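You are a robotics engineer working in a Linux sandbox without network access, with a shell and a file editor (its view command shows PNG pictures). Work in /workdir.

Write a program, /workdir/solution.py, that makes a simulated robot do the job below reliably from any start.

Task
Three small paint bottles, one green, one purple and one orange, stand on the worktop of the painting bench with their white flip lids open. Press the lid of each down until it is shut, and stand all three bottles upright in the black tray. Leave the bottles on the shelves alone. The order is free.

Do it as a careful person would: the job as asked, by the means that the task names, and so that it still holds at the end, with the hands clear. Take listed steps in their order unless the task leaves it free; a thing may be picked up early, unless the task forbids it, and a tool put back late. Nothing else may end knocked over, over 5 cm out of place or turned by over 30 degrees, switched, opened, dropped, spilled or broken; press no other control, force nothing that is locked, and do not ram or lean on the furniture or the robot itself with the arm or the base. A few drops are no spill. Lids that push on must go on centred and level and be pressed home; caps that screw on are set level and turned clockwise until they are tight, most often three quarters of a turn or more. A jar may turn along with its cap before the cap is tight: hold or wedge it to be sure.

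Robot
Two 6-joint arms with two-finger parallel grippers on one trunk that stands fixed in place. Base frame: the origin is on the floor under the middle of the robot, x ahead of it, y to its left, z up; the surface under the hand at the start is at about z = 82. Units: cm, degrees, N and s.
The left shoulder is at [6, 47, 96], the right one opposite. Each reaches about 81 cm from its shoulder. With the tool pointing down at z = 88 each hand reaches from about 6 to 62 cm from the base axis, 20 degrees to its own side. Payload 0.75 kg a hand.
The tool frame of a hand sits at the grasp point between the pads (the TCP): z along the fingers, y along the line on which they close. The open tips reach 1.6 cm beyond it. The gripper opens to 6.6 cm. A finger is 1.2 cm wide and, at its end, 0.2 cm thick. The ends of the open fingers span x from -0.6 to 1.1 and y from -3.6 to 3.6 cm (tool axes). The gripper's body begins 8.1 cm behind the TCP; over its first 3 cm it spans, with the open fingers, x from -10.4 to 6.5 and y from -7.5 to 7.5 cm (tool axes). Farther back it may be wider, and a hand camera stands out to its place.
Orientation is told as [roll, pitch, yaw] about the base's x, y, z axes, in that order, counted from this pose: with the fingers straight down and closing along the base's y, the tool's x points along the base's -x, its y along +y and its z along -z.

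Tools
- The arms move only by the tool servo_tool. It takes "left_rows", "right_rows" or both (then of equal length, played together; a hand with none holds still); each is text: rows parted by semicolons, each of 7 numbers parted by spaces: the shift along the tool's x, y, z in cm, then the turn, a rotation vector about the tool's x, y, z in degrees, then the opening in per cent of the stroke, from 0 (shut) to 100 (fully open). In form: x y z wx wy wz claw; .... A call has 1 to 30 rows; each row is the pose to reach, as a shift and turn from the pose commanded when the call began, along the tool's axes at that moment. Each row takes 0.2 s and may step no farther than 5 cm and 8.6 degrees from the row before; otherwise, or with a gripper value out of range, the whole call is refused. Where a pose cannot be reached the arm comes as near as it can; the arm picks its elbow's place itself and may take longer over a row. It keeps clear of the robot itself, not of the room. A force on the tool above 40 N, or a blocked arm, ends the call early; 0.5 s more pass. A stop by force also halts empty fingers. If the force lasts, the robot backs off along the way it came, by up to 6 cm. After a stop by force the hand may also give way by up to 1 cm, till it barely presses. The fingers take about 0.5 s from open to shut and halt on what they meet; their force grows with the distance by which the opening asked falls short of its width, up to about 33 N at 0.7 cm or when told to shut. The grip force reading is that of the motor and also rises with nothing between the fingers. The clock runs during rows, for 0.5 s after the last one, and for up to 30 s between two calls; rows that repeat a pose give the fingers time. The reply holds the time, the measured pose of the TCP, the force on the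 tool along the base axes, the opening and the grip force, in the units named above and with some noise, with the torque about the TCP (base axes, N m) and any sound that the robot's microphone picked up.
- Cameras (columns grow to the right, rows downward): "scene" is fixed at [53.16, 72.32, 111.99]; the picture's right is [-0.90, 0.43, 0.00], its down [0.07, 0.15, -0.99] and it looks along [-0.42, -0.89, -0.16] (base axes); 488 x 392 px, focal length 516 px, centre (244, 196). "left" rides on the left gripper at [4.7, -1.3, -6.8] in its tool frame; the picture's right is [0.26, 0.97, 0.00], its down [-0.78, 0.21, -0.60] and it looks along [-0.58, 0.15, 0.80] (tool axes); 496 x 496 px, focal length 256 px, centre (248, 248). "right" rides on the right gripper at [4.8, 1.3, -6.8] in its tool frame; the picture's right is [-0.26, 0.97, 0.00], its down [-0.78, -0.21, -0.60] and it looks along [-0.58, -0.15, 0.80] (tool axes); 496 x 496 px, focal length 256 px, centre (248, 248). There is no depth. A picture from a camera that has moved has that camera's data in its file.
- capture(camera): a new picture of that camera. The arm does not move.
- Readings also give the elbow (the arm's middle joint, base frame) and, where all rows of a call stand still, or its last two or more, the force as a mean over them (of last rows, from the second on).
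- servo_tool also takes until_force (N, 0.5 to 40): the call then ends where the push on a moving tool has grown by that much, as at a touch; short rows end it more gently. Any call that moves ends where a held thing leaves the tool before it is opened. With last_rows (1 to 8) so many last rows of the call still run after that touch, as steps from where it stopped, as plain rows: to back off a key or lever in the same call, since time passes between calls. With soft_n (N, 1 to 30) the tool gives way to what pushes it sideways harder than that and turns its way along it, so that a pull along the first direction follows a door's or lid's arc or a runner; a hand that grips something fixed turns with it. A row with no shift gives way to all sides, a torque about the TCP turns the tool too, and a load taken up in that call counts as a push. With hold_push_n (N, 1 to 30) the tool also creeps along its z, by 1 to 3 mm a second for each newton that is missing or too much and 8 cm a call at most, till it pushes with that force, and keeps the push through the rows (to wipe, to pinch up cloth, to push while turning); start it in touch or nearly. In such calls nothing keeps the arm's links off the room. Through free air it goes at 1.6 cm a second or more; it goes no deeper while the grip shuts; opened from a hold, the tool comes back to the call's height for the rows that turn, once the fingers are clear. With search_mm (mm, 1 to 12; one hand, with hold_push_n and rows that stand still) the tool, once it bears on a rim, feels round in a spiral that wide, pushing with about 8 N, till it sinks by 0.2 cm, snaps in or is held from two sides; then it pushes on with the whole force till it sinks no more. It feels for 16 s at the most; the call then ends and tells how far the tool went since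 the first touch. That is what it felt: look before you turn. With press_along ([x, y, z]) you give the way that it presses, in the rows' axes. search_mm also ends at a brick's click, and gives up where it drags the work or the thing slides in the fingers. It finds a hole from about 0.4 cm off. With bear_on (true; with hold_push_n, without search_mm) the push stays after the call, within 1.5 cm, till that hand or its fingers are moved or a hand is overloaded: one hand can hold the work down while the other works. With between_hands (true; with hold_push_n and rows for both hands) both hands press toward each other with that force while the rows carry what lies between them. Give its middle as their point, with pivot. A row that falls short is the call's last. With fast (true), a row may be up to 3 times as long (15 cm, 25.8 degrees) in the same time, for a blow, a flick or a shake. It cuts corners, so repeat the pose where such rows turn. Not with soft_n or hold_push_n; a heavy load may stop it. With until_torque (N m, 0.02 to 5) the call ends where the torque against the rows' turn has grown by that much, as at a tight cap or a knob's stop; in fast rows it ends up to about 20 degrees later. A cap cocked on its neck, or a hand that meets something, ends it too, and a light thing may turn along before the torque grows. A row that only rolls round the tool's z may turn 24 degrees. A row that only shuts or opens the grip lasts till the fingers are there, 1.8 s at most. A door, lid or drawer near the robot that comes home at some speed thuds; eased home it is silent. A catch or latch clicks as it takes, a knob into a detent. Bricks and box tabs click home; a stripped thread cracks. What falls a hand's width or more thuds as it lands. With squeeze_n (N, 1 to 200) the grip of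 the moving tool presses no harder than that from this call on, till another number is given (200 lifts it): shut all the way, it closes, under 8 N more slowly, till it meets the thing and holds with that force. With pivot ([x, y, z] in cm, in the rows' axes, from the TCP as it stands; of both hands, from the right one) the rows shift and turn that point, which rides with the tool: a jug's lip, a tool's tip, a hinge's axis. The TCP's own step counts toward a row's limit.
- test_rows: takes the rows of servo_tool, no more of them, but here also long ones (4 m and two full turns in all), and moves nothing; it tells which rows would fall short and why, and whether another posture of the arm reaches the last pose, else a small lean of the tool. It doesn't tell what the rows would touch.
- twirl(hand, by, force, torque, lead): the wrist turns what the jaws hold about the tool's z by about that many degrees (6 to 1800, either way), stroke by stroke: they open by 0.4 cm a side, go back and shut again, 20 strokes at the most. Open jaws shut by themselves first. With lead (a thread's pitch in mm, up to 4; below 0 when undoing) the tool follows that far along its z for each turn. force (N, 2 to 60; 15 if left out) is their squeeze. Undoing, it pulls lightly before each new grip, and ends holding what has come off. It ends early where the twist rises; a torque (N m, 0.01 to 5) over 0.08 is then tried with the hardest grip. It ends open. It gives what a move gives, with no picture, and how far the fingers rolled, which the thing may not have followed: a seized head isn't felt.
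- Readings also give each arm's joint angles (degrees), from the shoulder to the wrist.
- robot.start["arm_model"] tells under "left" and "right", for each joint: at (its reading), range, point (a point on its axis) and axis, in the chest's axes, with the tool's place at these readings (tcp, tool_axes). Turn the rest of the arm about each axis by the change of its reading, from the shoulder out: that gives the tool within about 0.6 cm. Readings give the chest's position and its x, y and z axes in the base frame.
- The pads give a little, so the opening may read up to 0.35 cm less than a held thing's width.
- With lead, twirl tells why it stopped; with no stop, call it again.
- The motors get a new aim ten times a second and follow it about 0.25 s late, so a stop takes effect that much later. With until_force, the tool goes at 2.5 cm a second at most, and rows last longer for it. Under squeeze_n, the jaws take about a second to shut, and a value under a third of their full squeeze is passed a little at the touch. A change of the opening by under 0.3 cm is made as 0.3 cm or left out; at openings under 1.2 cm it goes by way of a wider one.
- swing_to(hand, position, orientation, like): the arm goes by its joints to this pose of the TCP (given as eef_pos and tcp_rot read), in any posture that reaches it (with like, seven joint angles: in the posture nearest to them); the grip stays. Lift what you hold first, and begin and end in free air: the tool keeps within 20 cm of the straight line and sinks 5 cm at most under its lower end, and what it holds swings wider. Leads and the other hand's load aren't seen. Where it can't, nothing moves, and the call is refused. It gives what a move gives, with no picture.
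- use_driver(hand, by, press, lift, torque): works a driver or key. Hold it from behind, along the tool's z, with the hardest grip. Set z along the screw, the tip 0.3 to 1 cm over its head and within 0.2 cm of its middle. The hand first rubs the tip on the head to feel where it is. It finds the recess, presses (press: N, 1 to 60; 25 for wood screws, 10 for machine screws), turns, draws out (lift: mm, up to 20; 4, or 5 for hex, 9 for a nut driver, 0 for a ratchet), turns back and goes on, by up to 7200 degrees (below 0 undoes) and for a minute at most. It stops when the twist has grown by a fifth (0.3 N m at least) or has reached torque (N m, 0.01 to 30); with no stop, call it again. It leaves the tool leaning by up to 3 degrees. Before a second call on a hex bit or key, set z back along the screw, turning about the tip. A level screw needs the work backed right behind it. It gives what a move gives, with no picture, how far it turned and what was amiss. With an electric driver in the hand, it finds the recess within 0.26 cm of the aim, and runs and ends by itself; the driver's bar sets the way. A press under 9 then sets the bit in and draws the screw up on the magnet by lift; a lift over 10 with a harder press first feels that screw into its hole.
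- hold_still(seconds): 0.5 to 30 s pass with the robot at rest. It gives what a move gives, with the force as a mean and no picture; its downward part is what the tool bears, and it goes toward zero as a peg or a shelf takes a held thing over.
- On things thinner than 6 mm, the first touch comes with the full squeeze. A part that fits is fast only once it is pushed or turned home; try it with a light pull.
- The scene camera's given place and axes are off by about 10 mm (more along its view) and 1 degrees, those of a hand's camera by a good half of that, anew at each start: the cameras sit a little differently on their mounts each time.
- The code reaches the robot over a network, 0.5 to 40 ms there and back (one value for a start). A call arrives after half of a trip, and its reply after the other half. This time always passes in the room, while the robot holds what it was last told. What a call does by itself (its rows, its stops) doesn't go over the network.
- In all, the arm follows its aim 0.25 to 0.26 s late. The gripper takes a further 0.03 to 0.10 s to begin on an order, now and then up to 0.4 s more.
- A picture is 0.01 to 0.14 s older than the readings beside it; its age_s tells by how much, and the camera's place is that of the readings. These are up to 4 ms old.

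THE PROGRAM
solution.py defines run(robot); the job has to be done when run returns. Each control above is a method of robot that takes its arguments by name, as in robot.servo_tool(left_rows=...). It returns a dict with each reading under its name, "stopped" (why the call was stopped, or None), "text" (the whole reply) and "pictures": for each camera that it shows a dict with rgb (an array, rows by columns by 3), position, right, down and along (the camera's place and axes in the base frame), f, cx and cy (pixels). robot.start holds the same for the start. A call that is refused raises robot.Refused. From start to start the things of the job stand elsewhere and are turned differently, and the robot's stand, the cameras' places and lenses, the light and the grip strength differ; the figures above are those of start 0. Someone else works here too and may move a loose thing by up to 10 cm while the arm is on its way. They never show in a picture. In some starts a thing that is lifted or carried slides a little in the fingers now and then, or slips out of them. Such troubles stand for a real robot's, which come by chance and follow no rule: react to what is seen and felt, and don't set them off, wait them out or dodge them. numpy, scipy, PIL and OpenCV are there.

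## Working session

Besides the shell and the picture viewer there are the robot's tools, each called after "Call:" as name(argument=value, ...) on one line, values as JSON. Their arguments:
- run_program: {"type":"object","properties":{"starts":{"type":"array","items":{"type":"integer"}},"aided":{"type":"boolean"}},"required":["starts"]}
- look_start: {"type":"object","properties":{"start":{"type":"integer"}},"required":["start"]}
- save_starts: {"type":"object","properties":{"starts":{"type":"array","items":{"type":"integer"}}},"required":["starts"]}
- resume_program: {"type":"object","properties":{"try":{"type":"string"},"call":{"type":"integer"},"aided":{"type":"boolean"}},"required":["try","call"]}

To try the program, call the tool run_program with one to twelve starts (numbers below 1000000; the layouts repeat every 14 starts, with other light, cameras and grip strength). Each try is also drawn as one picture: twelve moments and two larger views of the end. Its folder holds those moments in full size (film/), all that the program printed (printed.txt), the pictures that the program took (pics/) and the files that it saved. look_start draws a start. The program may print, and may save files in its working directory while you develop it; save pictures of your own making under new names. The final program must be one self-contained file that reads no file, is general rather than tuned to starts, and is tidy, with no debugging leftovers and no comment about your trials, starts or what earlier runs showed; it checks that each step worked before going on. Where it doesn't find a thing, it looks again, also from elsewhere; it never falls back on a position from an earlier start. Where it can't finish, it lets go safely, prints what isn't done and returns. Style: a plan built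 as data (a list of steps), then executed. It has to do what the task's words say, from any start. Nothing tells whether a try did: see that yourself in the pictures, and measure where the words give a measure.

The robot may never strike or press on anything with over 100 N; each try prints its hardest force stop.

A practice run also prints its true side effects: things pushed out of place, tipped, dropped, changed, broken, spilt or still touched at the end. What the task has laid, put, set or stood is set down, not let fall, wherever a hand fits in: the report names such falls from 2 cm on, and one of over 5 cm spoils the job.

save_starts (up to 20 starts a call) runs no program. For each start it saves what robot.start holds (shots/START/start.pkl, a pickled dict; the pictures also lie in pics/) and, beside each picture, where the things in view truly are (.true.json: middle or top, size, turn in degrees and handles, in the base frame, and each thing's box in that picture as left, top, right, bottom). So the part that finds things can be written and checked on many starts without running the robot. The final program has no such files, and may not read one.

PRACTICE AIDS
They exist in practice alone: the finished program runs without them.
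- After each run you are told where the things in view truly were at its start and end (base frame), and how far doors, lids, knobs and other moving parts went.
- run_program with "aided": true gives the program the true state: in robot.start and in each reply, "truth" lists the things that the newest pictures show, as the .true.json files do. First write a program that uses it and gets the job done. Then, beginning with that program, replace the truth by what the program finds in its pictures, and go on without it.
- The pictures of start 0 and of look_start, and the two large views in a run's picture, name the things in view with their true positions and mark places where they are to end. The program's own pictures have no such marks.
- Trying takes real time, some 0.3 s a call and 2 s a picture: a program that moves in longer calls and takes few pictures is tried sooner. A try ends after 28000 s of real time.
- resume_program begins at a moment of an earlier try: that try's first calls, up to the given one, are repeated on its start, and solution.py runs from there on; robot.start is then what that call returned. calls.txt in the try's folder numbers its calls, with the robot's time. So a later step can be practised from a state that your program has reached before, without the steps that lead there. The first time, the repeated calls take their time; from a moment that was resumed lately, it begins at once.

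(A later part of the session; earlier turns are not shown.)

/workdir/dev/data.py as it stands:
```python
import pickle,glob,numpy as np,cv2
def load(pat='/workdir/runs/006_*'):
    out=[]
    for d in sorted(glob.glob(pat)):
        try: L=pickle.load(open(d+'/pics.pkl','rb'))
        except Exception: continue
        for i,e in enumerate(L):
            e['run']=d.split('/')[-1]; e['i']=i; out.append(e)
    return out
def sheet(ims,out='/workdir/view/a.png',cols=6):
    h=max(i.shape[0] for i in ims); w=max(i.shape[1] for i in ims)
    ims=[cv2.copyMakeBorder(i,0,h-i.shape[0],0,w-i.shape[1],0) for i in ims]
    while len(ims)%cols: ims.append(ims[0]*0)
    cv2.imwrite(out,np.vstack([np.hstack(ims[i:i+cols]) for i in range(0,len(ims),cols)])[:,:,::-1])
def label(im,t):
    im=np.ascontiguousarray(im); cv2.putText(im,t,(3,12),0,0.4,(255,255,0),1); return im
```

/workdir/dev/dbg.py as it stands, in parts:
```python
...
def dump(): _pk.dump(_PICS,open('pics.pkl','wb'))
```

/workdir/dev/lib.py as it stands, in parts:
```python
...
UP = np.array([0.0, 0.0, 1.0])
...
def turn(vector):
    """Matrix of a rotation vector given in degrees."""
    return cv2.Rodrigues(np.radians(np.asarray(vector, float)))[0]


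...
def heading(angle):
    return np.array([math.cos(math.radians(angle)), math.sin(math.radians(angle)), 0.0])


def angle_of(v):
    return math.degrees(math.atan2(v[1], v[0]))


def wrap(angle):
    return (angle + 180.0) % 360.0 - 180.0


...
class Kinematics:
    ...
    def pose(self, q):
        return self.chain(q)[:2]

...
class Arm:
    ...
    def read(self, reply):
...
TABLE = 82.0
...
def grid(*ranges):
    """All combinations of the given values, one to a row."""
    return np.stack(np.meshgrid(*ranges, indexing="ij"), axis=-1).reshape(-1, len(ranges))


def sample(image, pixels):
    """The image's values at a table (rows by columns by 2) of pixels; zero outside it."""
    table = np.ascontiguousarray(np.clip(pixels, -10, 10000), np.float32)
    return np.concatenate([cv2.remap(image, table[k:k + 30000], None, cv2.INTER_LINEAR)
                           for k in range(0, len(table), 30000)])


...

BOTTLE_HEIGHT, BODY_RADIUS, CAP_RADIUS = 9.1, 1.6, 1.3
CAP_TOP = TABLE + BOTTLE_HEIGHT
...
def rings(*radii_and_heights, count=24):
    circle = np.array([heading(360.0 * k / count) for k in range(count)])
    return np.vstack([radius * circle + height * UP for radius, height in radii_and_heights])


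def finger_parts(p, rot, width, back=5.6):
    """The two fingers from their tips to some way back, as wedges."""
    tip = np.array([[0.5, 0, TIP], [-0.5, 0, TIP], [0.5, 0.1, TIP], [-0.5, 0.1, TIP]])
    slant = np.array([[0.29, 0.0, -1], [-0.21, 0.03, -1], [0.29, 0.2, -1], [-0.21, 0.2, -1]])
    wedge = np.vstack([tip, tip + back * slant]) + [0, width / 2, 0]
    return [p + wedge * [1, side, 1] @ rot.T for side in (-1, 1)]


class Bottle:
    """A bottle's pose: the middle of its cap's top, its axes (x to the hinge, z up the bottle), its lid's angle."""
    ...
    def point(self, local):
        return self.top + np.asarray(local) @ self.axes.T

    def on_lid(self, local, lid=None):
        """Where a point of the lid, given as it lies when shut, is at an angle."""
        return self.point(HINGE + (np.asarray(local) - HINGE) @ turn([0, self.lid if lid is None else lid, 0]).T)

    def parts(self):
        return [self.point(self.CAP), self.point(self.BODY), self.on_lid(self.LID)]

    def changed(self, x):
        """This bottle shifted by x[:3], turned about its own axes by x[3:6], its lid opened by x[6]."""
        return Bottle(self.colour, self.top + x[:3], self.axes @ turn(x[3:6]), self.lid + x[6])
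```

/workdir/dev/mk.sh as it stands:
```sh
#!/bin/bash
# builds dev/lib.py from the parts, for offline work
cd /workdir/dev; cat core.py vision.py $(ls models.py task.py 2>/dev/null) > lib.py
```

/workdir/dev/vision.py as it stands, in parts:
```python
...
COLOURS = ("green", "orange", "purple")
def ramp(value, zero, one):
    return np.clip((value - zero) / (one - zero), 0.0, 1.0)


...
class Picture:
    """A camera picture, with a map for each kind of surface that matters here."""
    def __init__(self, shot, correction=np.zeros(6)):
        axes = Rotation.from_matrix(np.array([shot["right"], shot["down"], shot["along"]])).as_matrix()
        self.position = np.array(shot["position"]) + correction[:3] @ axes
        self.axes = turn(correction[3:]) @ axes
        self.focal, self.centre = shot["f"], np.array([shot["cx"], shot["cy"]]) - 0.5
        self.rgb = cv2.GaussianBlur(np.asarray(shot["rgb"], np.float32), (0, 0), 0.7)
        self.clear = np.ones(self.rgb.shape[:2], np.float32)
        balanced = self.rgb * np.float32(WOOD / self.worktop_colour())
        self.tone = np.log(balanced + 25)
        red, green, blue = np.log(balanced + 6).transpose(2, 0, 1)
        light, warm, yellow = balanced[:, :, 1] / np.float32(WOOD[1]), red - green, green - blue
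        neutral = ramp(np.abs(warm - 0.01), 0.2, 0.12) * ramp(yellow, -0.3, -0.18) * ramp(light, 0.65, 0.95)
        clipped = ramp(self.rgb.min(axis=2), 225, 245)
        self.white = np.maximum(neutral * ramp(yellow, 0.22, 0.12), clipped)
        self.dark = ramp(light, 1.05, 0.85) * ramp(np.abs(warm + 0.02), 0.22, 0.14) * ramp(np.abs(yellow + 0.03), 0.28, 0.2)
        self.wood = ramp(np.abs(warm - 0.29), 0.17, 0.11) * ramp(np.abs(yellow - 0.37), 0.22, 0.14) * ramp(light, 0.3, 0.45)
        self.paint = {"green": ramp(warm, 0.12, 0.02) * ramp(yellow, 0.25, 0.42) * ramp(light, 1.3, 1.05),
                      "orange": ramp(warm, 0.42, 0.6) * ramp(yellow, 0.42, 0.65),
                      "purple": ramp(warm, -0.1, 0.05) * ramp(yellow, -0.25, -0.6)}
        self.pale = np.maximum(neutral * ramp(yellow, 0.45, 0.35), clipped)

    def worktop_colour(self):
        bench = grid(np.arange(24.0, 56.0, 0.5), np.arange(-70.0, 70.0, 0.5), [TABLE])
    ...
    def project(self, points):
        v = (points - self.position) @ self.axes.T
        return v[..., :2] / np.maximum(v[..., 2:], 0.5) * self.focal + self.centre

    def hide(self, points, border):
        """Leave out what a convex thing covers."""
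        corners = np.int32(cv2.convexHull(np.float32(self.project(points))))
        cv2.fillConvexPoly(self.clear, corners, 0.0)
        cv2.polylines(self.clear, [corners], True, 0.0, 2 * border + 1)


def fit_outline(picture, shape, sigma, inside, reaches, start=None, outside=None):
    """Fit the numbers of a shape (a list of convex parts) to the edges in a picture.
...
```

```bash
cd /workdir/dev; cat >> models.py <<'E'


def slide_bottle(picture, bottle, reach):
    """Slide the bottle's silhouette over the picture by up to 'reach' cm. Returns the best score and pose."""
    depth = (bottle.top - picture.position) @ picture.axes[2]
    zoom = 8.0 * max(depth, 4.0) / picture.focal
    cap, body, lid = [np.clip(picture.project(part), -200, 700) * zoom for part in bottle.parts()]
    corner = np.vstack([cap, body, lid]).min(axis=0) - 6
    size = np.int32(np.vstack([cap, body, lid]).max(axis=0) + 7 - corner)
    layers = np.zeros((3, size[1], size[0]), np.float32)
    for layer, pixels in zip((0, 1, 0), (cap, body, lid)):
        cv2.fillConvexPoly(layers[layer], np.int32(16 * cv2.convexHull(np.float32(pixels - corner))), 1.0, shift=4)
    whole = layers.max(axis=0)
    layers[1], layers[2] = whole - layers[0], cv2.dilate(whole, np.ones((9, 9))) - whole
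    margin = int(8 * reach)
    window = cv2.warpAffine(picture.evidence(bottle.colour), np.c_[zoom * np.eye(2), margin - corner], tuple(size + 2 * margin))
    scores = cv2.matchTemplate(window, np.dstack(layers), cv2.TM_CCORR) / 64
    row, column = np.unravel_index(scores.argmax(), scores.shape)
    pixel = picture.project(bottle.top) + (np.array([column, row]) - margin) / zoom
    return scores.max(), Bottle(bottle.colour, picture.at_height(pixel, bottle.top[2]), bottle.axes, bottle.lid)


def fit_bottle(picture, bottle, sigma):
    """Refine a pose on the edges. Returns it and the share of cap, body and lid outline that was found."""
    body = np.maximum(picture.pale, picture.paint[bottle.colour])
    x, support = fit_outline(picture, lambda x: bottle.changed(x).parts(), sigma,
                             [picture.pale, body, picture.pale], (7, 5, 4, 3, 3))
    return bottle.changed(x), support
E
python3 - <<'E'
s=open('vision.py').read()
s=s.replace('''    def hide(self''','''    def at_height(self, pixel, height):
        ray = np.append((pixel - self.centre) / self.focal, 1.0) @ self.axes
        return self.position + ray * (height - self.position[2]) / min(ray[2], -0.05)

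    def evidence(self, colour):
        """How much each pixel speaks for a bottle's white head, for its body and for its surroundings."""
        if colour not in self.evidences:
            paint = self.paint[colour]
            self.evidences[colour] = self.clear[:, :, None] * np.dstack(
                [1.4 * self.white + 0.6 * self.pale - 1, np.maximum(1.4 * paint, 0.8 * self.pale) - 0.5,
                 -0.4 * np.maximum(self.pale, paint)])
        return self.evidences[colour]

    def hide(self''').replace("        self.pale = np.maximum(neutral * ramp(yellow, 0.45, 0.35), clipped)\n","        self.pale = np.maximum(neutral * ramp(yellow, 0.45, 0.35), clipped)\n        self.evidences = {}\n")
open('vision.py','w').write(s)
E
cat >> data.py <<'E'
def draw(P,b,half=75,zoom=2,text='',extra=None):
    c=np.int32(P.project(b.point([0,0,-1.0])))
    M=np.array([[zoom,0,(half-c[0])*zoom],[0,zoom,(half-c[1])*zoom]],float)
    im=cv2.warpAffine(np.uint8(np.clip(P.rgb*(0.6+0.4*P.clear[:,:,None]),0,255)),M,(2*half*zoom,)*2,flags=cv2.INTER_CUBIC)
    for part,col in zip(b.parts(),((255,0,0),(0,255,255),(0,0,255))):
        px=P.project(part)*zoom+M[:,2]
        cv2.polylines(im,[np.int32(cv2.convexHull(np.float32(px))*16)],True,col,1,cv2.LINE_AA,4)
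    return label(im,text)
E
./mk.sh; cat > t7.py <<'E'
from data import *
from lib import *
import pickle,time,sys
np.set_printoptions(suppress=True,linewidth=150,precision=2)
D=load(); C=pickle.load(open('/tmp/calib.pkl','rb'))
ims=[];R=[]
for e in D:
    if 'bottle' not in e: continue
    P=Picture(e['pic'],C[e['run'],e['side']])
    for f in finger_parts(e['p'],e['rot'],e['width'],7.5): P.hide(f,3)
    t=e['bottle']; top=np.array([*t['centre'][:2],91.1]); ang=t['yaw']+90
    sc={c:slide_bottle(P,Bottle(c,top,turn([0,0,ang]),100),2.5)[0] for c in COLOURS}
    col='purple' if top[1]<0 else max(('green','orange'),key=sc.get)
    t0=time.time()
    hs=np.arange(0,360,15) if e['tag'] in('look','side') else ang+np.array([-20,-10,0,10,20])
    cand=sorted([slide_bottle(P,Bottle(col,top,turn([0,0,h]),100),2.5) for h in hs],key=lambda c:-c[0])
    b,sup=fit_bottle(P,cand[0][1],[1,1,0.7,3.5,3.5,15,2])
    err=wrap(angle_of(b.axes[:,0])-ang)
    R.append((e,P,b))
    print(e['run'][4:],e['side'][0],e['tag'],col[0],'sc %.1f'%cand[0][0],'d',b.top-top,'tilt',np.degrees(b.axes[:2,2]),'h0 %.0f h %.0f'%(wrap(angle_of(cand[0][1].axes[:,0])-ang),err),'sup',sup[:,1]/np.maximum(sup[:,0],1),'%.2f'%(time.time()-t0))
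    ims.append((e['tag'],draw(P,b,text=e['run'][4:]+e['tag'])))
pickle.dump(ims,open('/tmp/ims.pkl','wb'))
sheet([i for t,i in ims if t in sys.argv[1:]],cols=6)
E
python3 t7.py look preF
```

```text
start1 l look g sc 9.1 d [ 0.51 -0.2  -0.04] tilt [-0.57  1.36] h0 6 h -1 sup [1.   0.99 0.95] 0.18
start1 l preF g sc 7.3 d [ 0.22 -0.42 -0.29] tilt [0.78 1.62] h0 0 h -1 sup [1.   0.96 0.99] 0.07
start1 l preB g sc 9.8 d [-0.24  0.55 -0.06] tilt [ 1.6  -1.55] h0 0 h -1 sup [1.   0.54 0.99] 0.04
start1 l side g sc 9.3 d [ 0.42 -0.16  0.11] tilt [-1.93  1.2 ] h0 6 h -0 sup [0.96 0.93 0.79] 0.11
start1 l look o sc 7.6 d [ 0.46 -0.32 -0.04] tilt [-0.86  1.29] h0 6 h -1 sup [1.   0.68 0.9 ] 0.10
start1 l preF g sc 7.2 d [-0.28 -0.38 -0.3 ] tilt [1.76 0.57] h0 0 h -0 sup [1.   1.   0.99] 0.04
start1 l preB o sc 11.9 d [ 0.24  0.33 -0.02] tilt [-0.67  0.  ] h0 0 h -1 sup [0.   0.68 0.99] 0.05
start1 l side o sc 11.1 d [ 0.33 -0.11  0.22] tilt [-0.28  0.23] h0 6 h -1 sup [1.   0.89 0.92] 0.14
start1 r look p sc 10.4 d [-0.17  0.39  0.28] tilt [ 1.8  -1.84] h0 -9 h -0 sup [0.98 0.98 0.81] 0.10
start1 r preF p sc 8.7 d [ 0.13  0.16 -0.16] tilt [3.11 1.59] h0 0 h -1 sup [1.   0.72 0.98] 0.05
start1 r preB p sc 7.3 d [-0.68 -0.02  0.07] tilt [0.54 0.48] h0 0 h -0 sup [1.   0.57 1.  ] 0.06
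start1 r side p sc 15.0 d [ 0.11 -0.07  0.21] tilt [ 3.14 -0.77] h0 -9 h -1 sup [0.99 0.93 0.86] 0.20
start13 l look g sc 8.2 d [ 0.58 -0.08 -0.11] tilt [-1.79 -1.26] h0 -1 h 1 sup [0.98 1.   0.92] 0.19
start13 l preF g sc 6.4 d [ 0.25 -0.26 -0.21] tilt [-2.6   1.46] h0 10 h 0 sup [0.99 0.51 0.78] 0.04
start13 l preB g sc 6.4 d [ 0.08  0.5  -0.14] tilt [-1.21 -2.4 ] h0 0 h -0 sup [1.   0.45 0.93] 0.03
start13 l side g sc 9.8 d [ 0.11 -0.24 -0.07] tilt [-0.44 -1.96] h0 -31 h -27 sup [0.75 0.72 0.18] 0.24
start13 l look o sc 7.8 d [ 0.78  0.18 -0.09] tilt [-2.05 -1.44] h0 6 h -0 sup [1.   0.86 0.91] 0.13
start13 l preF o sc 5.6 d [-0.3   0.74 -0.67] tilt [-0.71 -2.7 ] h0 0 h -1 sup [1.   0.59 0.9 ] 0.04
start13 l preB o sc 10.3 d [-0.25 -0.16 -0.4 ] tilt [-0.14 -1.62] h0 0 h -2 sup [0.   0.56 1.  ] 0.04
start13 l side o sc 9.4 d [ 0.57 -0.02 -0.03] tilt [-1.99 -1.29] h0 6 h -1 sup [0.99 0.81 0.96] 0.10
start13 r look p sc 10.6 d [0.25 0.24 0.23] tilt [-0.95  0.09] h0 -2 h -5 sup [0.98 0.99 0.83] 0.09
start13 r preF p sc 7.8 d [ 0.41  0.19 -0.25] tilt [-1.74  2.18] h0 0 h -5 sup [1.   0.98 1.  ] 0.03
start13 r preB p sc 7.6 d [-0.14  0.06  0.1 ] tilt [1.25 2.74] h0 0 h -3 sup [0.   0.59 1.  ] 0.06
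start13 r side p sc 12.8 d [0.24 0.38 0.2 ] tilt [-0.37 -2.19] h0 -2 h -4 sup [0.99 0.92 0.84] 0.12
start2 l look g sc 8.9 d [ 0.61  0.59 -0.2 ] tilt [-0.67 -2.46] h0 -8 h -1 sup [1.   0.81 0.96] 0.11
start2 l preF g sc 5.5 d [-0.36  0.77 -0.95] tilt [-0.55 -2.84] h0 0 h -1 sup [1.   0.89 1.  ] 0.06
start2 l preB g sc 6.3 d [-0.5  -0.15 -0.51] tilt [2.64 2.41] h0 0 h 1 sup [1.   0.42 1.  ] 0.04
start2 l side g sc 10.3 d [ 0.35  0.24 -0.28] tilt [-0.03 -1.51] h0 -8 h -2 sup [0.97 0.76 0.85] 0.10
start2 l look o sc 8.5 d [ 0.8   0.45 -0.2 ] tilt [-1.6  -2.85] h0 6 h 0 sup [0.99 0.84 0.95] 0.08
start2 l preF o sc 5.3 d [-0.12  0.9  -1.21] tilt [ 0.58 -1.33] h0 0 h 1 sup [1.   0.74 0.99] 0.03
start2 l preB o sc 11.6 d [-0.27  0.12 -0.75] tilt [ 0.69 -3.42] h0 0 h -1 sup [1.   0.82 1.  ] 0.04
start2 l side o sc 10.5 d [ 0.35  0.26 -0.26] tilt [-0.85 -2.56] h0 -9 h -1 sup [1.   0.84 0.98] 0.10
start2 r look p sc 9.8 d [ 0.23 -0.23  0.08] tilt [0.16 0.74] h0 -4 h -1 sup [0.98 0.91 0.88] 0.09
start2 r preF p sc 8.4 d [0.31 0.17 0.07] tilt [0.84 1.98] h0 0 h -1 sup [1.   0.77 1.  ] 0.03
start2 r preB p sc 1.0 d [-0.39 -0.61  0.43] tilt [-0.55  4.54] h0 0 h -1 sup [0.   0.61 0.96] 0.04
start2 r side p sc 14.2 d [0.24 0.11 0.07] tilt [-0.73  0.38] h0 -4 h -0 sup [0.99 0.85 0.83] 0.10
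start4 l look g sc 9.0 d [ 0.1  -0.24  0.06] tilt [0.39 1.72] h0 -1 h -1 sup [1.   0.57 1.  ] 0.09
start4 l preF g sc 7.9 d [-0.12  0.43 -0.19] tilt [ 0.5  -1.77] h0 0 h 0 sup [1.   0.99 0.94] 0.03
start4 l preB g sc 9.8 d [ 0.05 -0.3   0.1 ] tilt [ 1.71 -0.82] h0 0 h -1 sup [0.   0.46 0.98] 0.04
start4 l side g sc 8.9 d [ 0.11 -0.23 -0.02] tilt [0.72 2.04] h0 -1 h -0 sup [1.   0.57 0.98] 0.10
start4 l look o sc 9.5 d [ 0.14 -0.3  -0.1 ] tilt [-0.81  2.77] h0 -1 h -0 sup [1.   0.73 0.97] 0.09
start4 l preF g sc 8.3 d [ 0.09  0.32 -0.07] tilt [-0.54 -0.97] h0 0 h 1 sup [1.   0.99 0.97] 0.03
start4 l preB o sc 9.3 d [-0.21 -0.51  0.21] tilt [1.29 0.86] h0 0 h -1 sup [0.   0.55 1.  ] 0.04
start4 l side o sc 11.5 d [ 0.21 -0.18  0.02] tilt [-0.19  1.01] h0 -1 h 0 sup [0.99 0.77 0.74] 0.10
start4 r look p sc 10.1 d [0.3  0.77 0.18] tilt [-0.01 -3.83] h0 -7 h -4 sup [0.97 0.91 0.95] 0.09
start4 r preF p sc 8.4 d [ 0.32 -0.27  0.36] tilt [ 0.54 -1.89] h0 0 h -5 sup [1.   0.89 0.98] 0.03
start4 r preB p sc 11.7 d [0.14 0.86 0.58] tilt [ 1.34 -2.58] h0 0 h -3 sup [0.   0.76 1.  ] 0.04
start4 r side p sc 12.4 d [0.12 0.18 0.31] tilt [ 0.69 -5.03] h0 -7 h -4 sup [0.97 0.91 0.84] 0.11
start6 l look g sc 9.9 d [-0.04 -0.58  0.1 ] tilt [0.73 2.9 ] h0 1 h 3 sup [0.99 0.97 0.86] 0.09
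start6 l preF g sc 7.7 d [-0.42 -0.47 -0.3 ] tilt [1.23 2.08] h0 0 h 3 sup [1.   0.98 0.99] 0.03
start6 l preB g sc 11.4 d [-0.51  0.49 -0.06] tilt [ 0.84 -0.45] h0 0 h 3 sup [0.   0.54 1.  ] 0.04
start6 l side g sc 9.6 d [ 0.1  -0.43  0.12] tilt [0.43 3.11] h0 1 h 3 sup [0.99 0.9  0.82] 0.09
start6 l look o sc 9.9 d [-0.38 -0.53  0.13] tilt [-0.6   3.24] h0 4 h 1 sup [0.99 0.79 0.82] 0.09
start6 l preF g sc 9.1 d [ 0.15 -0.06  0.35] tilt [0.62 1.19] h0 0 h 2 sup [1.   0.96 0.99] 0.03
start6 l preB o sc 8.8 d [-0.57 -0.4   0.76] tilt [ 3.31 -0.81] h0 0 h 4 sup [0.   0.57 0.99] 0.04
start6 l side o sc 9.3 d [-0.2  -0.5   0.35] tilt [1.92 2.36] h0 4 h 2 sup [0.98 0.7  0.88] 0.10
start6 r look p sc 8.4 d [ 0.2   0.4  -0.11] tilt [-1.52 -2.29] h0 5 h -0 sup [0.99 0.61 0.97] 0.09
start6 r preF p sc 6.8 d [-0.19 -0.17 -0.33] tilt [0.7  0.43] h0 0 h -1 sup [1.   0.72 1.  ] 0.03
start6 r preB p sc 13.6 d [-0.17 -0.    0.23] tilt [-0.61 -2.48] h0 20 h 16 sup [0.8  0.89 0.26] 0.04
start6 r side p sc 10.6 d [0.08 0.12 0.09] tilt [ 0.42 -1.87] h0 155 h 159 sup [0.88 0.59 0.33] 0.10
start9 l look g sc 10.0 d [-0.11 -1.01  0.15] tilt [0.4  3.09] h0 7 h 4 sup [0.97 1.   0.81] 0.08
start9 l preF g sc 8.6 d [ 0.31 -0.51  0.02] tilt [-0.91  1.93] h0 0 h 3 sup [1.   0.97 0.99] 0.03
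start9 l preB g sc 0.9 d [-0.74 -0.65  0.53] tilt [4.56 2.99] h0 0 h 2 sup [0.   0.43 0.94] 0.04
start9 l side g sc 10.9 d [ 0.07 -0.66  0.43] tilt [2.26 2.98] h0 7 h 3 sup [0.99 0.81 0.78] 0.11
start9 l look o sc 8.3 d [ 0.12 -0.82  0.09] tilt [0.13 3.09] h0 10 h 3 sup [1.   0.78 0.94] 0.08
start9 l preF g sc 6.1 d [-0.85 -0.26 -0.45] tilt [2.11 2.88] h0 0 h 4 sup [1.   1.   0.94] 0.03
start9 l preB o sc 12.2 d [ 0.02  0.21 -0.15] tilt [-0.75  2.73] h0 0 h 3 sup [0.   0.64 1.  ] 0.03
start9 l side o sc 10.3 d [ 0.19 -0.46  0.28] tilt [0.78 3.83] h0 10 h 3 sup [1.   0.78 0.98] 0.11
start9 r look p sc 8.0 d [ 0.37 -0.21 -0.05] tilt [-0.4   1.94] h0 9 h 1 sup [1.   0.9  0.99] 0.09
start9 r preF p sc 8.2 d [-0.24 -0.09 -0.07] tilt [-0.2   3.29] h0 0 h 1 sup [1.   0.95 0.99] 0.03
start9 r preB p sc 11.9 d [ 0.88 -0.56  0.24] tilt [-0.27  0.83] h0 0 h 2 sup [1.   0.81 1.  ] 0.04
start9 r side p sc 9.0 d [ 0.53 -0.34 -0.01] tilt [-0.13  1.87] h0 9 h 2 sup [1.   0.64 0.99] 0.09
```

View /workdir/view/a.png

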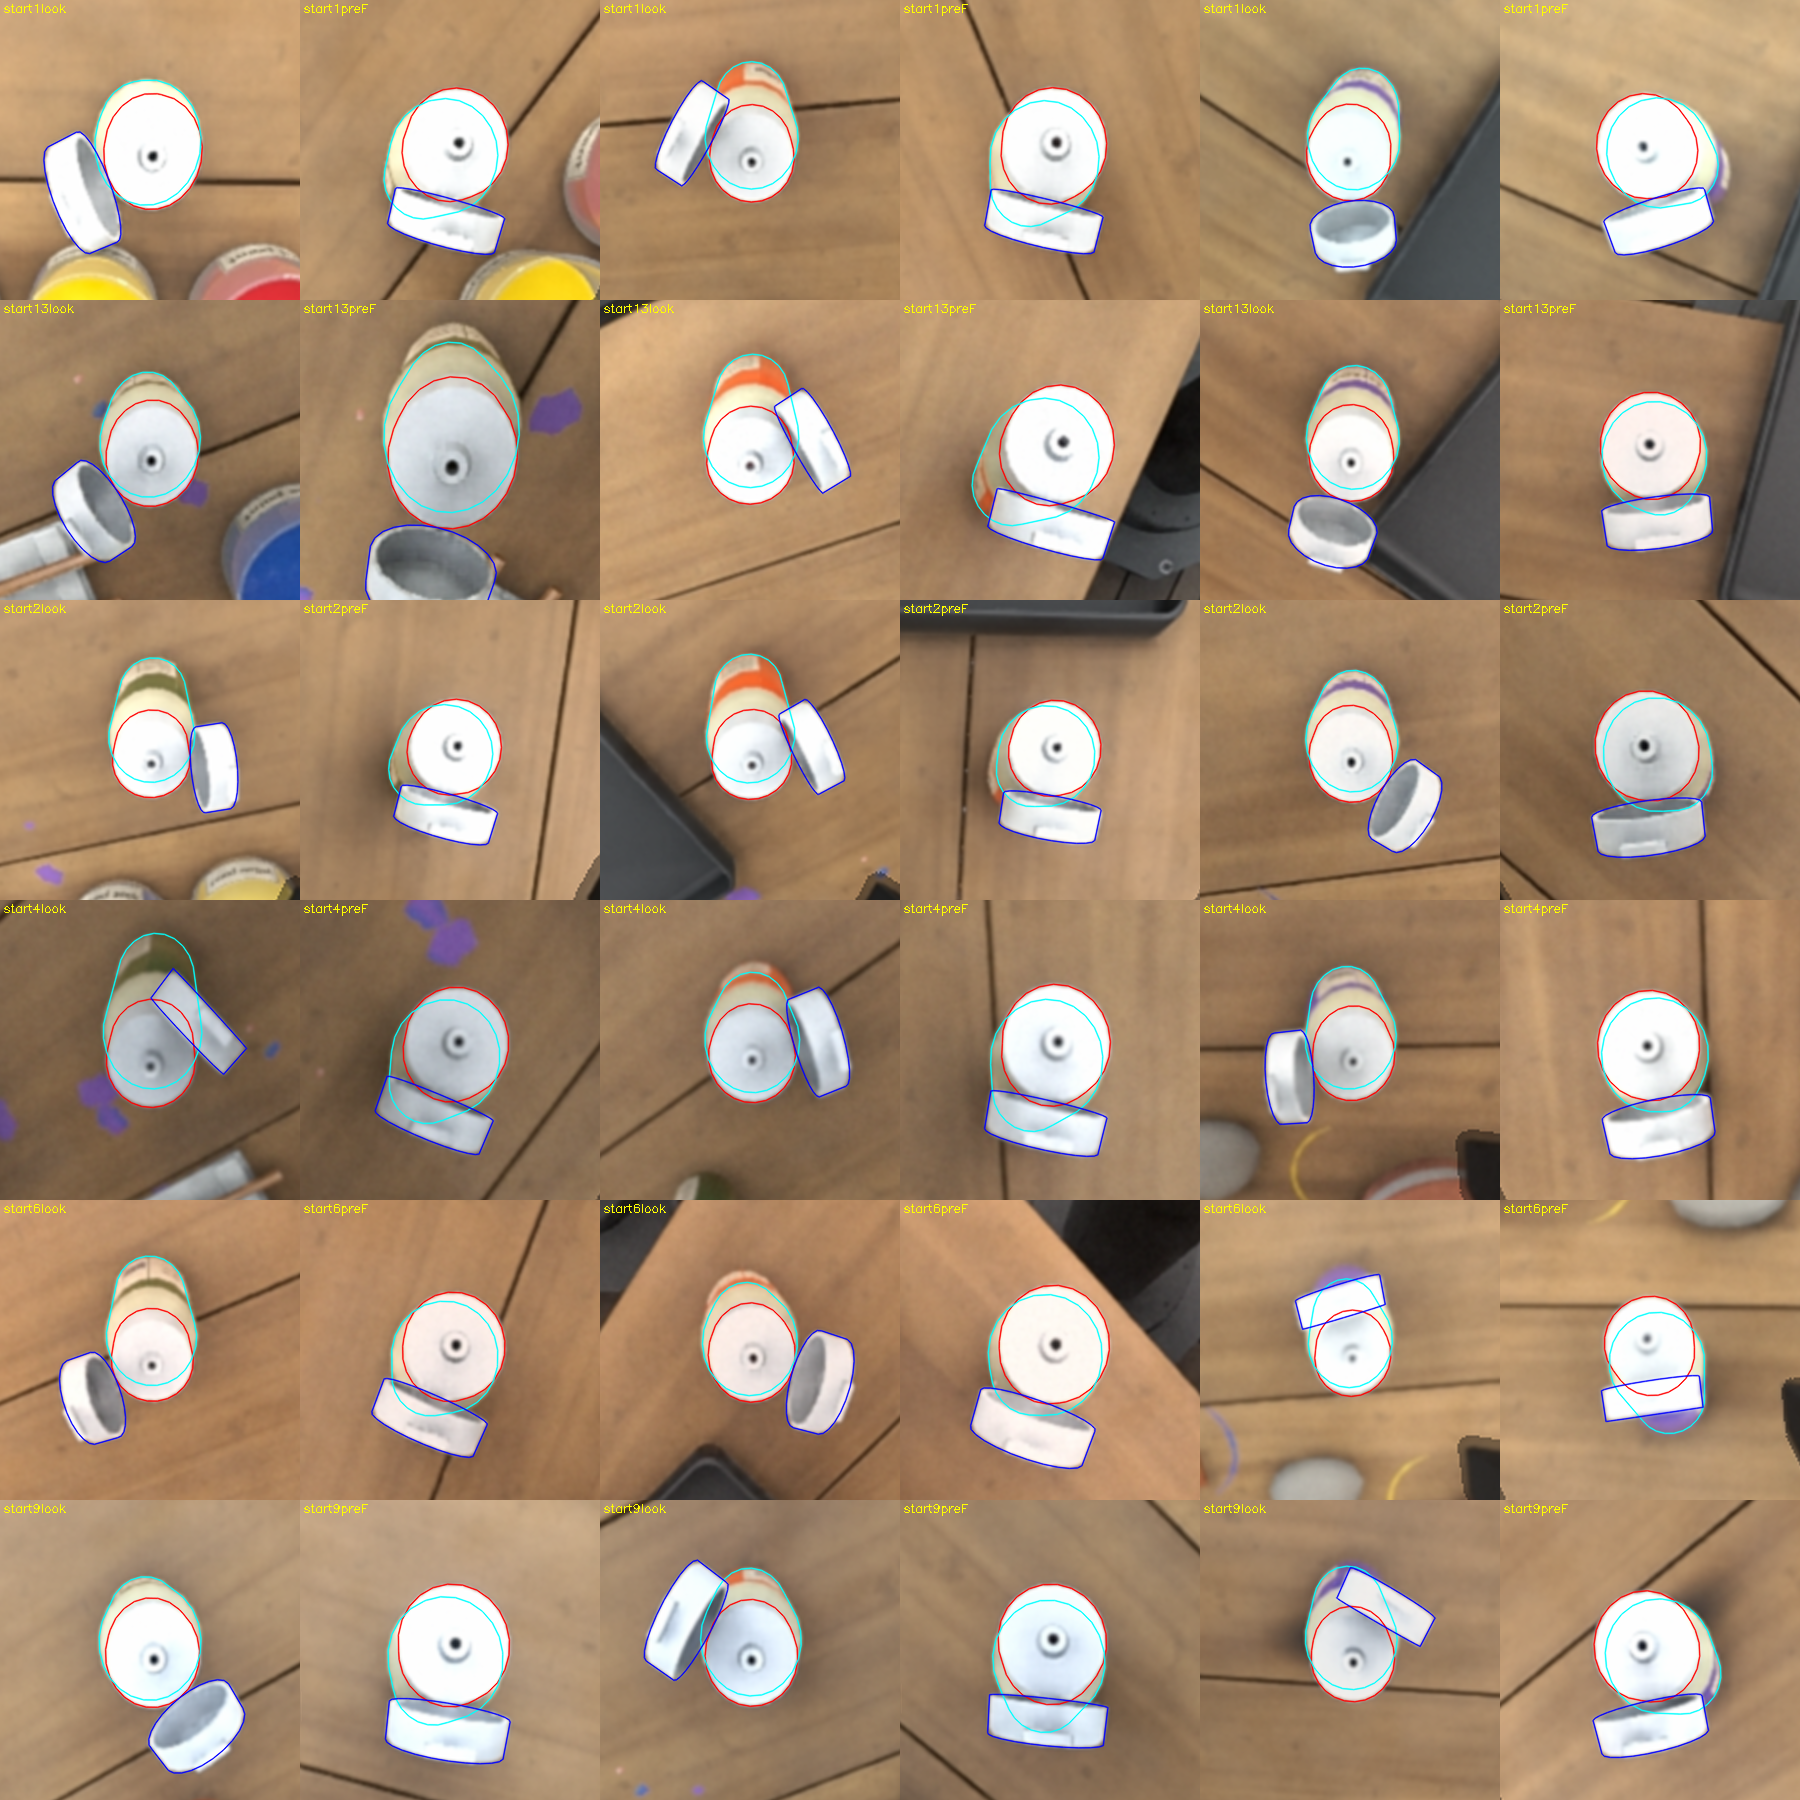

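```bash
cd /workdir/dev; cat > t8.py <<'E'
from data import *
from lib import *
import pickle,time,sys
np.set_printoptions(suppress=True,linewidth=150,precision=3)
D=load(); C=pickle.load(open('/tmp/calib.pkl','rb'))
X=[];T=[]
for e in D:
    if 'bottle' not in e: continue
    P=Picture(e['pic'],C[e['run'],e['side']])
    for f in finger_parts(e['p'],e['rot'],e['width'],7.5): P.hide(f,3)
    t=e['bottle']; top=np.array([*t['centre'][:2],91.1]); ang=t['yaw']+90
    sc={c:slide_bottle(P,Bottle(c,top,turn([0,0,ang]),100),2.5) for c in COLOURS}
    col='purple' if top[1]<0 else max(('green','orange'),key=lambda c:sc[c][0])
    b,sup=fit_bottle(P,sc[col][1],[1,1,0.7,3.5,3.5,15,2])
    def shape(x):
        c=b.changed(x[:7]); s=x[7:]
        return [c.point(rings((1.3+s[0],0),(1.3+s[0],-1.35+s[1]))),c.point(rings((1.2,-1.4),(1.5,-1.9+s[2]),(1.6,-2.4+s[3]),(1.6,-9.1))),c.on_lid(rings((1.3+s[4],s[5]),(1.3+s[4],0.8+s[6])))]
    body=np.maximum(P.pale,P.paint[col])
    x,sup=fit_outline(P,shape,[1,1,1,3.5,3.5,15,.01,.1,.2,.3,.3,.1,.1,.1],[P.pale,body,P.pale],(4,3,3,3))
    X.append(np.r_[b.top[2]+x[2]-91.1,x[7:]]); T.append(e['tag'])
X=np.array(X);T=np.array(T)
for t in set(T): print(t,np.median(X[T==t],0),X[T==t].std(0))
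E
python3 t8.py; python3 - <<'E'
import sys; sys.path.insert(0,'/workdir/dev')
from data import *
import pickle
ims=pickle.load(open('/tmp/ims.pkl','rb'))
sheet([cv2.resize(i,(240,240)) for t,i in ims if t in ('preB','side')],cols=8)
E
```

```text
preB [ 0.017  0.006 -0.046 -0.027  0.001  0.026  0.    -0.017] [0.434 0.023 0.058 0.039 0.03  0.025 0.014 0.02 ]
side [ 0.255 -0.006 -0.03  -0.068 -0.011 -0.013 -0.015 -0.027] [0.228 0.013 0.024 0.047 0.035 0.014 0.036 0.021]
preF [-0.183 -0.001  0.002  0.     0.003 -0.008 -0.018 -0.013] [0.406 0.011 0.002 0.    0.031 0.021 0.025 0.016]
look [ 0.175 -0.001  0.     0.     0.004 -0.011 -0.013 -0.015] [0.181 0.01  0.004 0.    0.017 0.011 0.038 0.013]
```

View /workdir/view/a.png

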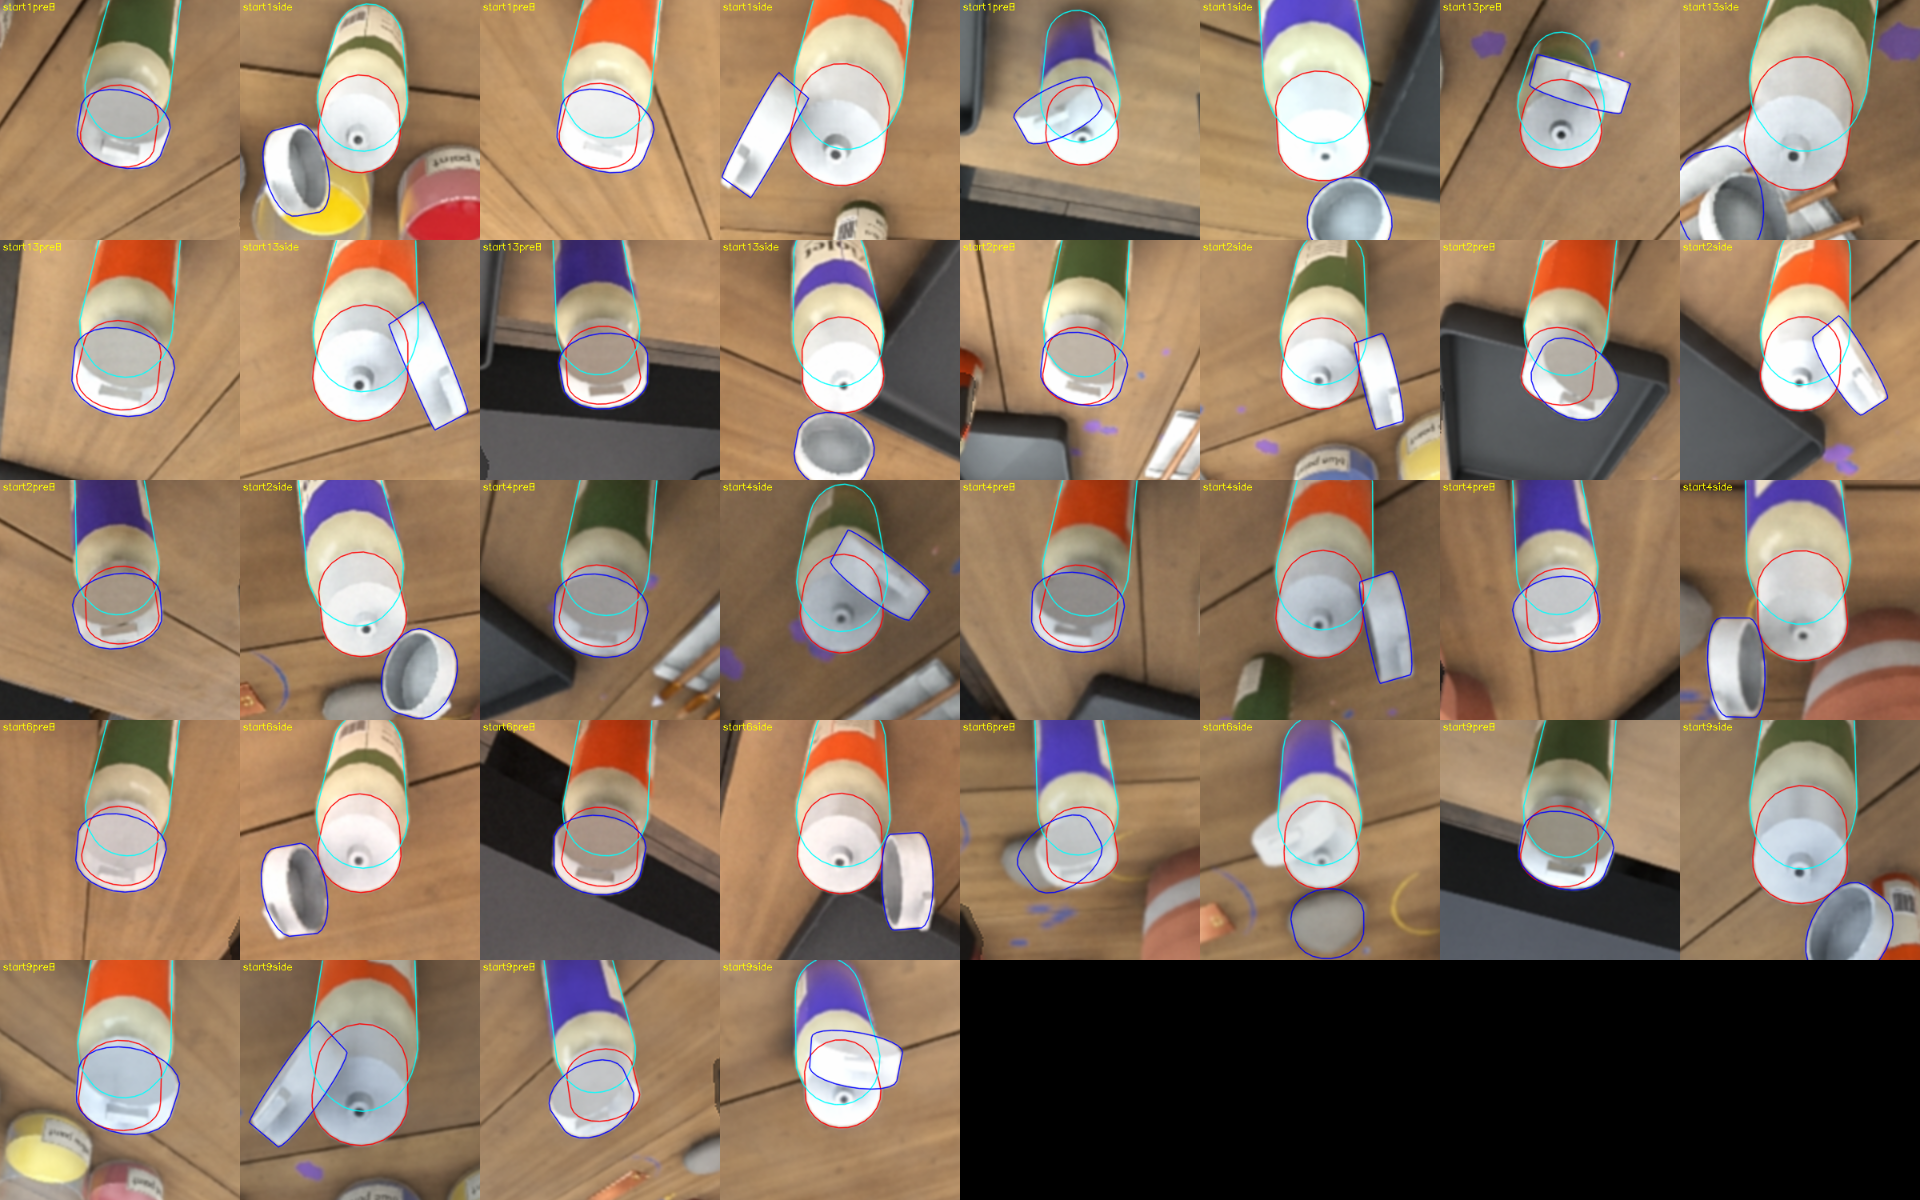

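```bash
cd /workdir/dev; python3 - <<'E'
s=open('models.py').read()
s=s[:s.index('def fit_bottle')]
s+='''def fit_bottle(picture, bottle, sigma):
    """Refine a pose on the edges. The result's 'support' is the share of its head's outline that was found."""
    body = np.maximum(picture.pale, picture.paint[bottle.colour])
    x, found = fit_outline(picture, lambda x: bottle.changed(x).parts(), sigma,
                           [picture.pale, body, picture.pale], (7, 5, 4, 3, 3))
    fitted = bottle.changed(x)
    fitted.support = (found[0, 1] + found[2, 1]) / (found[0, 0] + found[2, 0] + 3)
    fitted.merit = (2 * found[:, 1] - found[:, 0]) @ [1, 0.3, 1] * np.linalg.norm(fitted.top - picture.position) / 100
    return fitted


def best_bottle(picture, guesses, reach, sigma, tries=4):
    """The best fit from the most promising of some guessed poses, or None if it is not convincing."""
    slid = sorted((slide_bottle(picture, guess, reach) for guess in guesses), key=lambda pair: -pair[0])
    fits = [fit_bottle(picture, bottle, sigma) for _, bottle in slid[:tries]]
    best = max(fits, key=lambda fit: fit.merit)
    return best if best.support > 0.6 and best.merit > 3 else None


def paint_areas(picture, bottle):
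    """For each colour, the square centimetres of it within a bottle's outline."""
    mask = np.zeros(picture.clear.shape, np.float32)
    for part, value in zip(np.array(bottle.parts(), object)[[1, 0, 2]], (1.0, 0.0, 0.0)):
        cv2.fillConvexPoly(mask, np.int32(cv2.convexHull(np.float32(picture.project(part)))), value)
    pixel = np.linalg.norm(bottle.point([0, 0, -4]) - picture.position) / picture.focal
    return {colour: (mask * picture.clear * paint).sum() * pixel ** 2 for colour, paint in picture.paint.items()}


def likely_places(picture, colour, axis, height, spacing):
    """Score every place on the bench for a bottle with this axis and its cap at this height."""
    tops = grid(np.arange(*BENCH_X, spacing), np.arange(*BENCH_Y, spacing), [height])
    tops = tops[sample(picture.white * picture.clear, picture.project(tops - 0.3 * axis)[None])[0] > 0.3]
    if not len(tops):
        return []
    side = np.cross(picture.position - tops, axis)
    side /= np.linalg.norm(side, axis=1, keepdims=True) + 1e-6
    frames = np.stack([np.broadcast_to(-axis, side.shape), side, np.cross(axis, side)], axis=1)

    def at(image, downs, across, front):
        return sample(image, picture.project(tops[:, None] + grid(downs, across, [front]) @ frames))

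    evidence, downs = picture.evidence(colour), np.arange(2.8, 8.5, 0.4)
    paint = np.sort(at(picture.paint[colour] * picture.clear, downs, [-0.9, 0, 0.9], 1.4), axis=1)[:, -5:].mean(axis=1)
    scores = (at(evidence, [0, 0.8], [-0.9, 0, 0.9], 0)[..., 0].mean(axis=1) + paint
              + at(evidence, downs[::2], [-1, 0, 1], 0)[..., 1].mean(axis=1)
              + 3 * at(evidence, [0.5, 3, 5, 7], [-2.4, 2.4], 0)[..., 2].mean(axis=1))
    return [(scores[k], tops[k], axis) for k in np.argsort(-scores)[:40] if paint[k] > 0.15]


def find_bottle(picture, colour, lids, lying=False):
    """Search the whole picture for the bottle of a colour, its lid at one of the given angles."""
    if lying:
        places = [place for angle in range(0, 360, 12)
                  for place in likely_places(picture, colour, heading(angle), TABLE + BODY_RADIUS, 0.7)]
    else:
        places = likely_places(picture, colour, UP, CAP_TOP, 0.4)
    tried = []
    for score, top, axis in sorted(places, key=lambda place: -place[0]):
        if score < 0.6 or len(tried) == 3:
            break
        if any(np.linalg.norm(top - other) < 2.5 for other in tried):
            continue
        tried.append(top)
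        axes = turn([0, 0, angle_of(axis)]) @ turn([0, 90 * lying, 0])
        guesses = [Bottle(colour, top, axes @ turn([0, 0, angle]), lid)
                   for lid in lids for angle in (range(0, 360, 15) if lid else [0])]
        bottle = best_bottle(picture, guesses, 1.2, [1, 1, 0.6, 4, 4, 15, 3])
        if bottle:
            areas = paint_areas(picture, bottle)
            if areas[colour] > 0.15 and colour == max(areas, key=areas.get):
                return bottle
    return None


class Tray:
    """The tray's pose: the middle of its underside and its axes (x along it)."""

    LENGTH, WIDTH, HEIGHT, FLOOR = 22.0, 14.0, 2.5, 0.4

    def __init__(self, middle, axes):
        self.middle, self.axes = np.array(middle, float), axes

    def point(self, local):
        return self.middle + np.asarray(local) @ self.axes.T

    def parts(self):
        corner = rings((1.0, 0.0), count=16) @ turn([0, 0, 11.25])
        rim = corner + np.sign(corner) * [self.LENGTH / 2 - 1, self.WIDTH / 2 - 1, 0]
        return [self.point(np.vstack([rim + self.HEIGHT * UP, rim - 0.2 * np.sign(corner)]))]

    def changed(self, x):
        return Tray(self.middle + x[:3], self.axes @ turn(x[3:]))


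def fit_tray(picture, tray):
    """Refine a pose on the edges between tray and worktop; None if too few of them are found."""
    x, found = fit_outline(picture, lambda x: tray.changed(x).parts(), [2, 2, 0.7, 3, 3, 6], [picture.dark],
                           (24, 16, 10, 6, 4, 3), outside=1 - picture.dark)
    fitted = tray.changed(x)
    fitted.support = found[0, 1] / (found[0, 0] + 10)
    rim = picture.project(fitted.parts()[0][:16])
    fitted.in_view = sample(picture.clear, np.linspace(rim, np.roll(rim, 1, axis=0), 6)[1:-1, ::4]).mean()
    return fitted if fitted.support > 0.6 and fitted.in_view > 0.45 else None


def find_tray(picture):
    """Search the picture for a dark rectangle with worktop around it."""
    xs, ys = np.arange(BENCH_X[0] - 15, BENCH_X[1] + 15, 0.5), np.arange(BENCH_Y[0] - 15, BENCH_Y[1] + 15, 0.5)
    plane = grid(xs, ys, [TABLE + 2]).reshape(len(xs), len(ys), 3)
    maps = np.dstack([picture.dark - picture.wood, picture.wood - 0.7 * picture.dark]) * picture.clear[:, :, None]
    flat = sample(maps, picture.project(plane))
    steps, guesses = np.arange(-15, 15.1, 0.5), []
    for angle in range(0, 180, 6):
        local = np.abs(grid(steps, steps, [0]) @ turn([0, 0, angle])).reshape(len(steps), len(steps), 3)
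        out = np.maximum(local[..., 0] - Tray.LENGTH / 2, local[..., 1] - Tray.WIDTH / 2)
        template = np.float32(np.dstack([(out < 0) * np.where(out > -2, 1, 0.4), (out > 0) * (out < 2)]))
        scores = cv2.matchTemplate(flat, template / template.sum(), cv2.TM_CCORR)
        row, column = np.unravel_index(scores.argmax(), scores.shape)
        guesses.append((scores.max(), Tray([xs[row] + 15, ys[column] + 15, TABLE], turn([0, 0, angle]))))
    score, tray = max(guesses, key=lambda pair: pair[0])
    return fit_tray(picture, tray) if score > 0.35 else None
'''
s=s.replace("BOTTLE_HEIGHT, BODY_RADIUS","BENCH_X, BENCH_Y = (20.0, 63.0), (-62.0, 62.0)      # where things are looked for\nBOTTLE_HEIGHT, BODY_RADIUS",1)
s=s.replace('''    for part, value in zip(np.array(bottle.parts(), object)[[1, 0, 2]], (1.0, 0.0, 0.0)):''','''    cap, body, lid = bottle.parts()
    for part, value in ((body, 1.0), (cap, 0.0), (lid, 0.0)):''')
open('models.py','w').write(s)
E
./mk.sh; cat > t9.py <<'E'
from data import *
from lib import *
import pickle,time,sys
np.set_printoptions(suppress=True,linewidth=150,precision=1)
D=load(); C=pickle.load(open('/tmp/calib.pkl','rb'))
T={}
for e in D:
    for t in e['truth']: T.setdefault(e['run'],{})[t['name']+str(t.get('centre',t.get('top')))]=t
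ims=[]
for e in D:
    P=Picture(e['pic'],C[e['run'],e['side']])
    for f in finger_parts(e['p'],e['rot'],e['width'],7.5): P.hide(f,3)
    bs=[t for t in T[e['run']].values() if 'bottle' in t['name'] and t['centre'][2]<88]
    tr=[t for t in T[e['run']].values() if 'tray' in t['name']][0]
    t0=time.time(); s=''
    im=np.uint8(P.rgb).copy()
    for c in COLOURS:
        b=find_bottle(P,c,[100,0])
        if b:
            t=min(bs,key=lambda t:np.linalg.norm(b.top[:2]-t['centre'][:2]))
            s+=' | %s d%.1f h%.0f l%.0f s%.2f m%.0f a%.1f'%(c[0],np.linalg.norm(b.top[:2]-t['centre'][:2]),wrap(angle_of(b.axes[:,0])-t['yaw']-90),b.lid,b.support,b.merit,paint_areas(P,b)[c])
            for part in b.parts(): cv2.polylines(im,[np.int32(cv2.convexHull(np.float32(P.project(part))))],True,(255,0,0),1)
    y=find_tray(P)
    if y:
        s+=' | T %s a%.0f s%.2f v%.2f'%(y.middle-[*tr['top'][:2],82],wrap(2*(angle_of(y.axes[:,0])-tr['yaw']))/2,y.support,y.in_view)
        cv2.polylines(im,[np.int32(cv2.convexHull(np.float32(P.project(y.parts()[0]))))],True,(255,0,0),1)
    print(e['run'][9:],e['side'][0],e['tag'],s,'%.1fs'%(time.time()-t0))
    if 'survey' in e['tag']: ims.append(label(im[:340],e['run'][4:]+e['tag']))
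sheet(ims,cols=4)
E
python3 t9.py
```

```text
Traceback (most recent call last):
  File "/workdir/dev/t9.py", line 18, in <module>
    b=find_bottle(P,c,[100,0])
  File "/workdir/dev/lib.py", line 505, in find_bottle
    places = likely_places(picture, colour, UP, CAP_TOP, 0.4)
  File "/workdir/dev/lib.py", line 481, in likely_places
    tops = tops[sample(picture.white * picture.clear, picture.project(tops - 0.3 * axis)[None])[0] > 0.3]
                ~~~~~~^^^^^^^^^^^^^^^^^^^^^^^^^^^^^^^^^^^^^^^^^^^^^^^^^^^^^^^^^^^^^^^^^^^^^^^^^
  File "/workdir/dev/lib.py", line 244, in sample
    return np.concatenate([cv2.remap(image, table[k:k + 30000], None, cv2.INTER_LINEAR)
                           ~~~~~~~~~^^^^^^^^^^^^^^^^^^^^^^^^^^^^^^^^^^^^^^^^^^^^^^^^^^^
cv2.error: OpenCV(4.12.0) /io/opencv/modules/imgproc/src/imgwarp.cpp:1713: error: (-215:Assertion failed) dst.cols < SHRT_MAX && dst.rows < SHRT_MAX && src.cols < SHRT_MAX && src.rows < SHRT_MAX in function 'remap'
```

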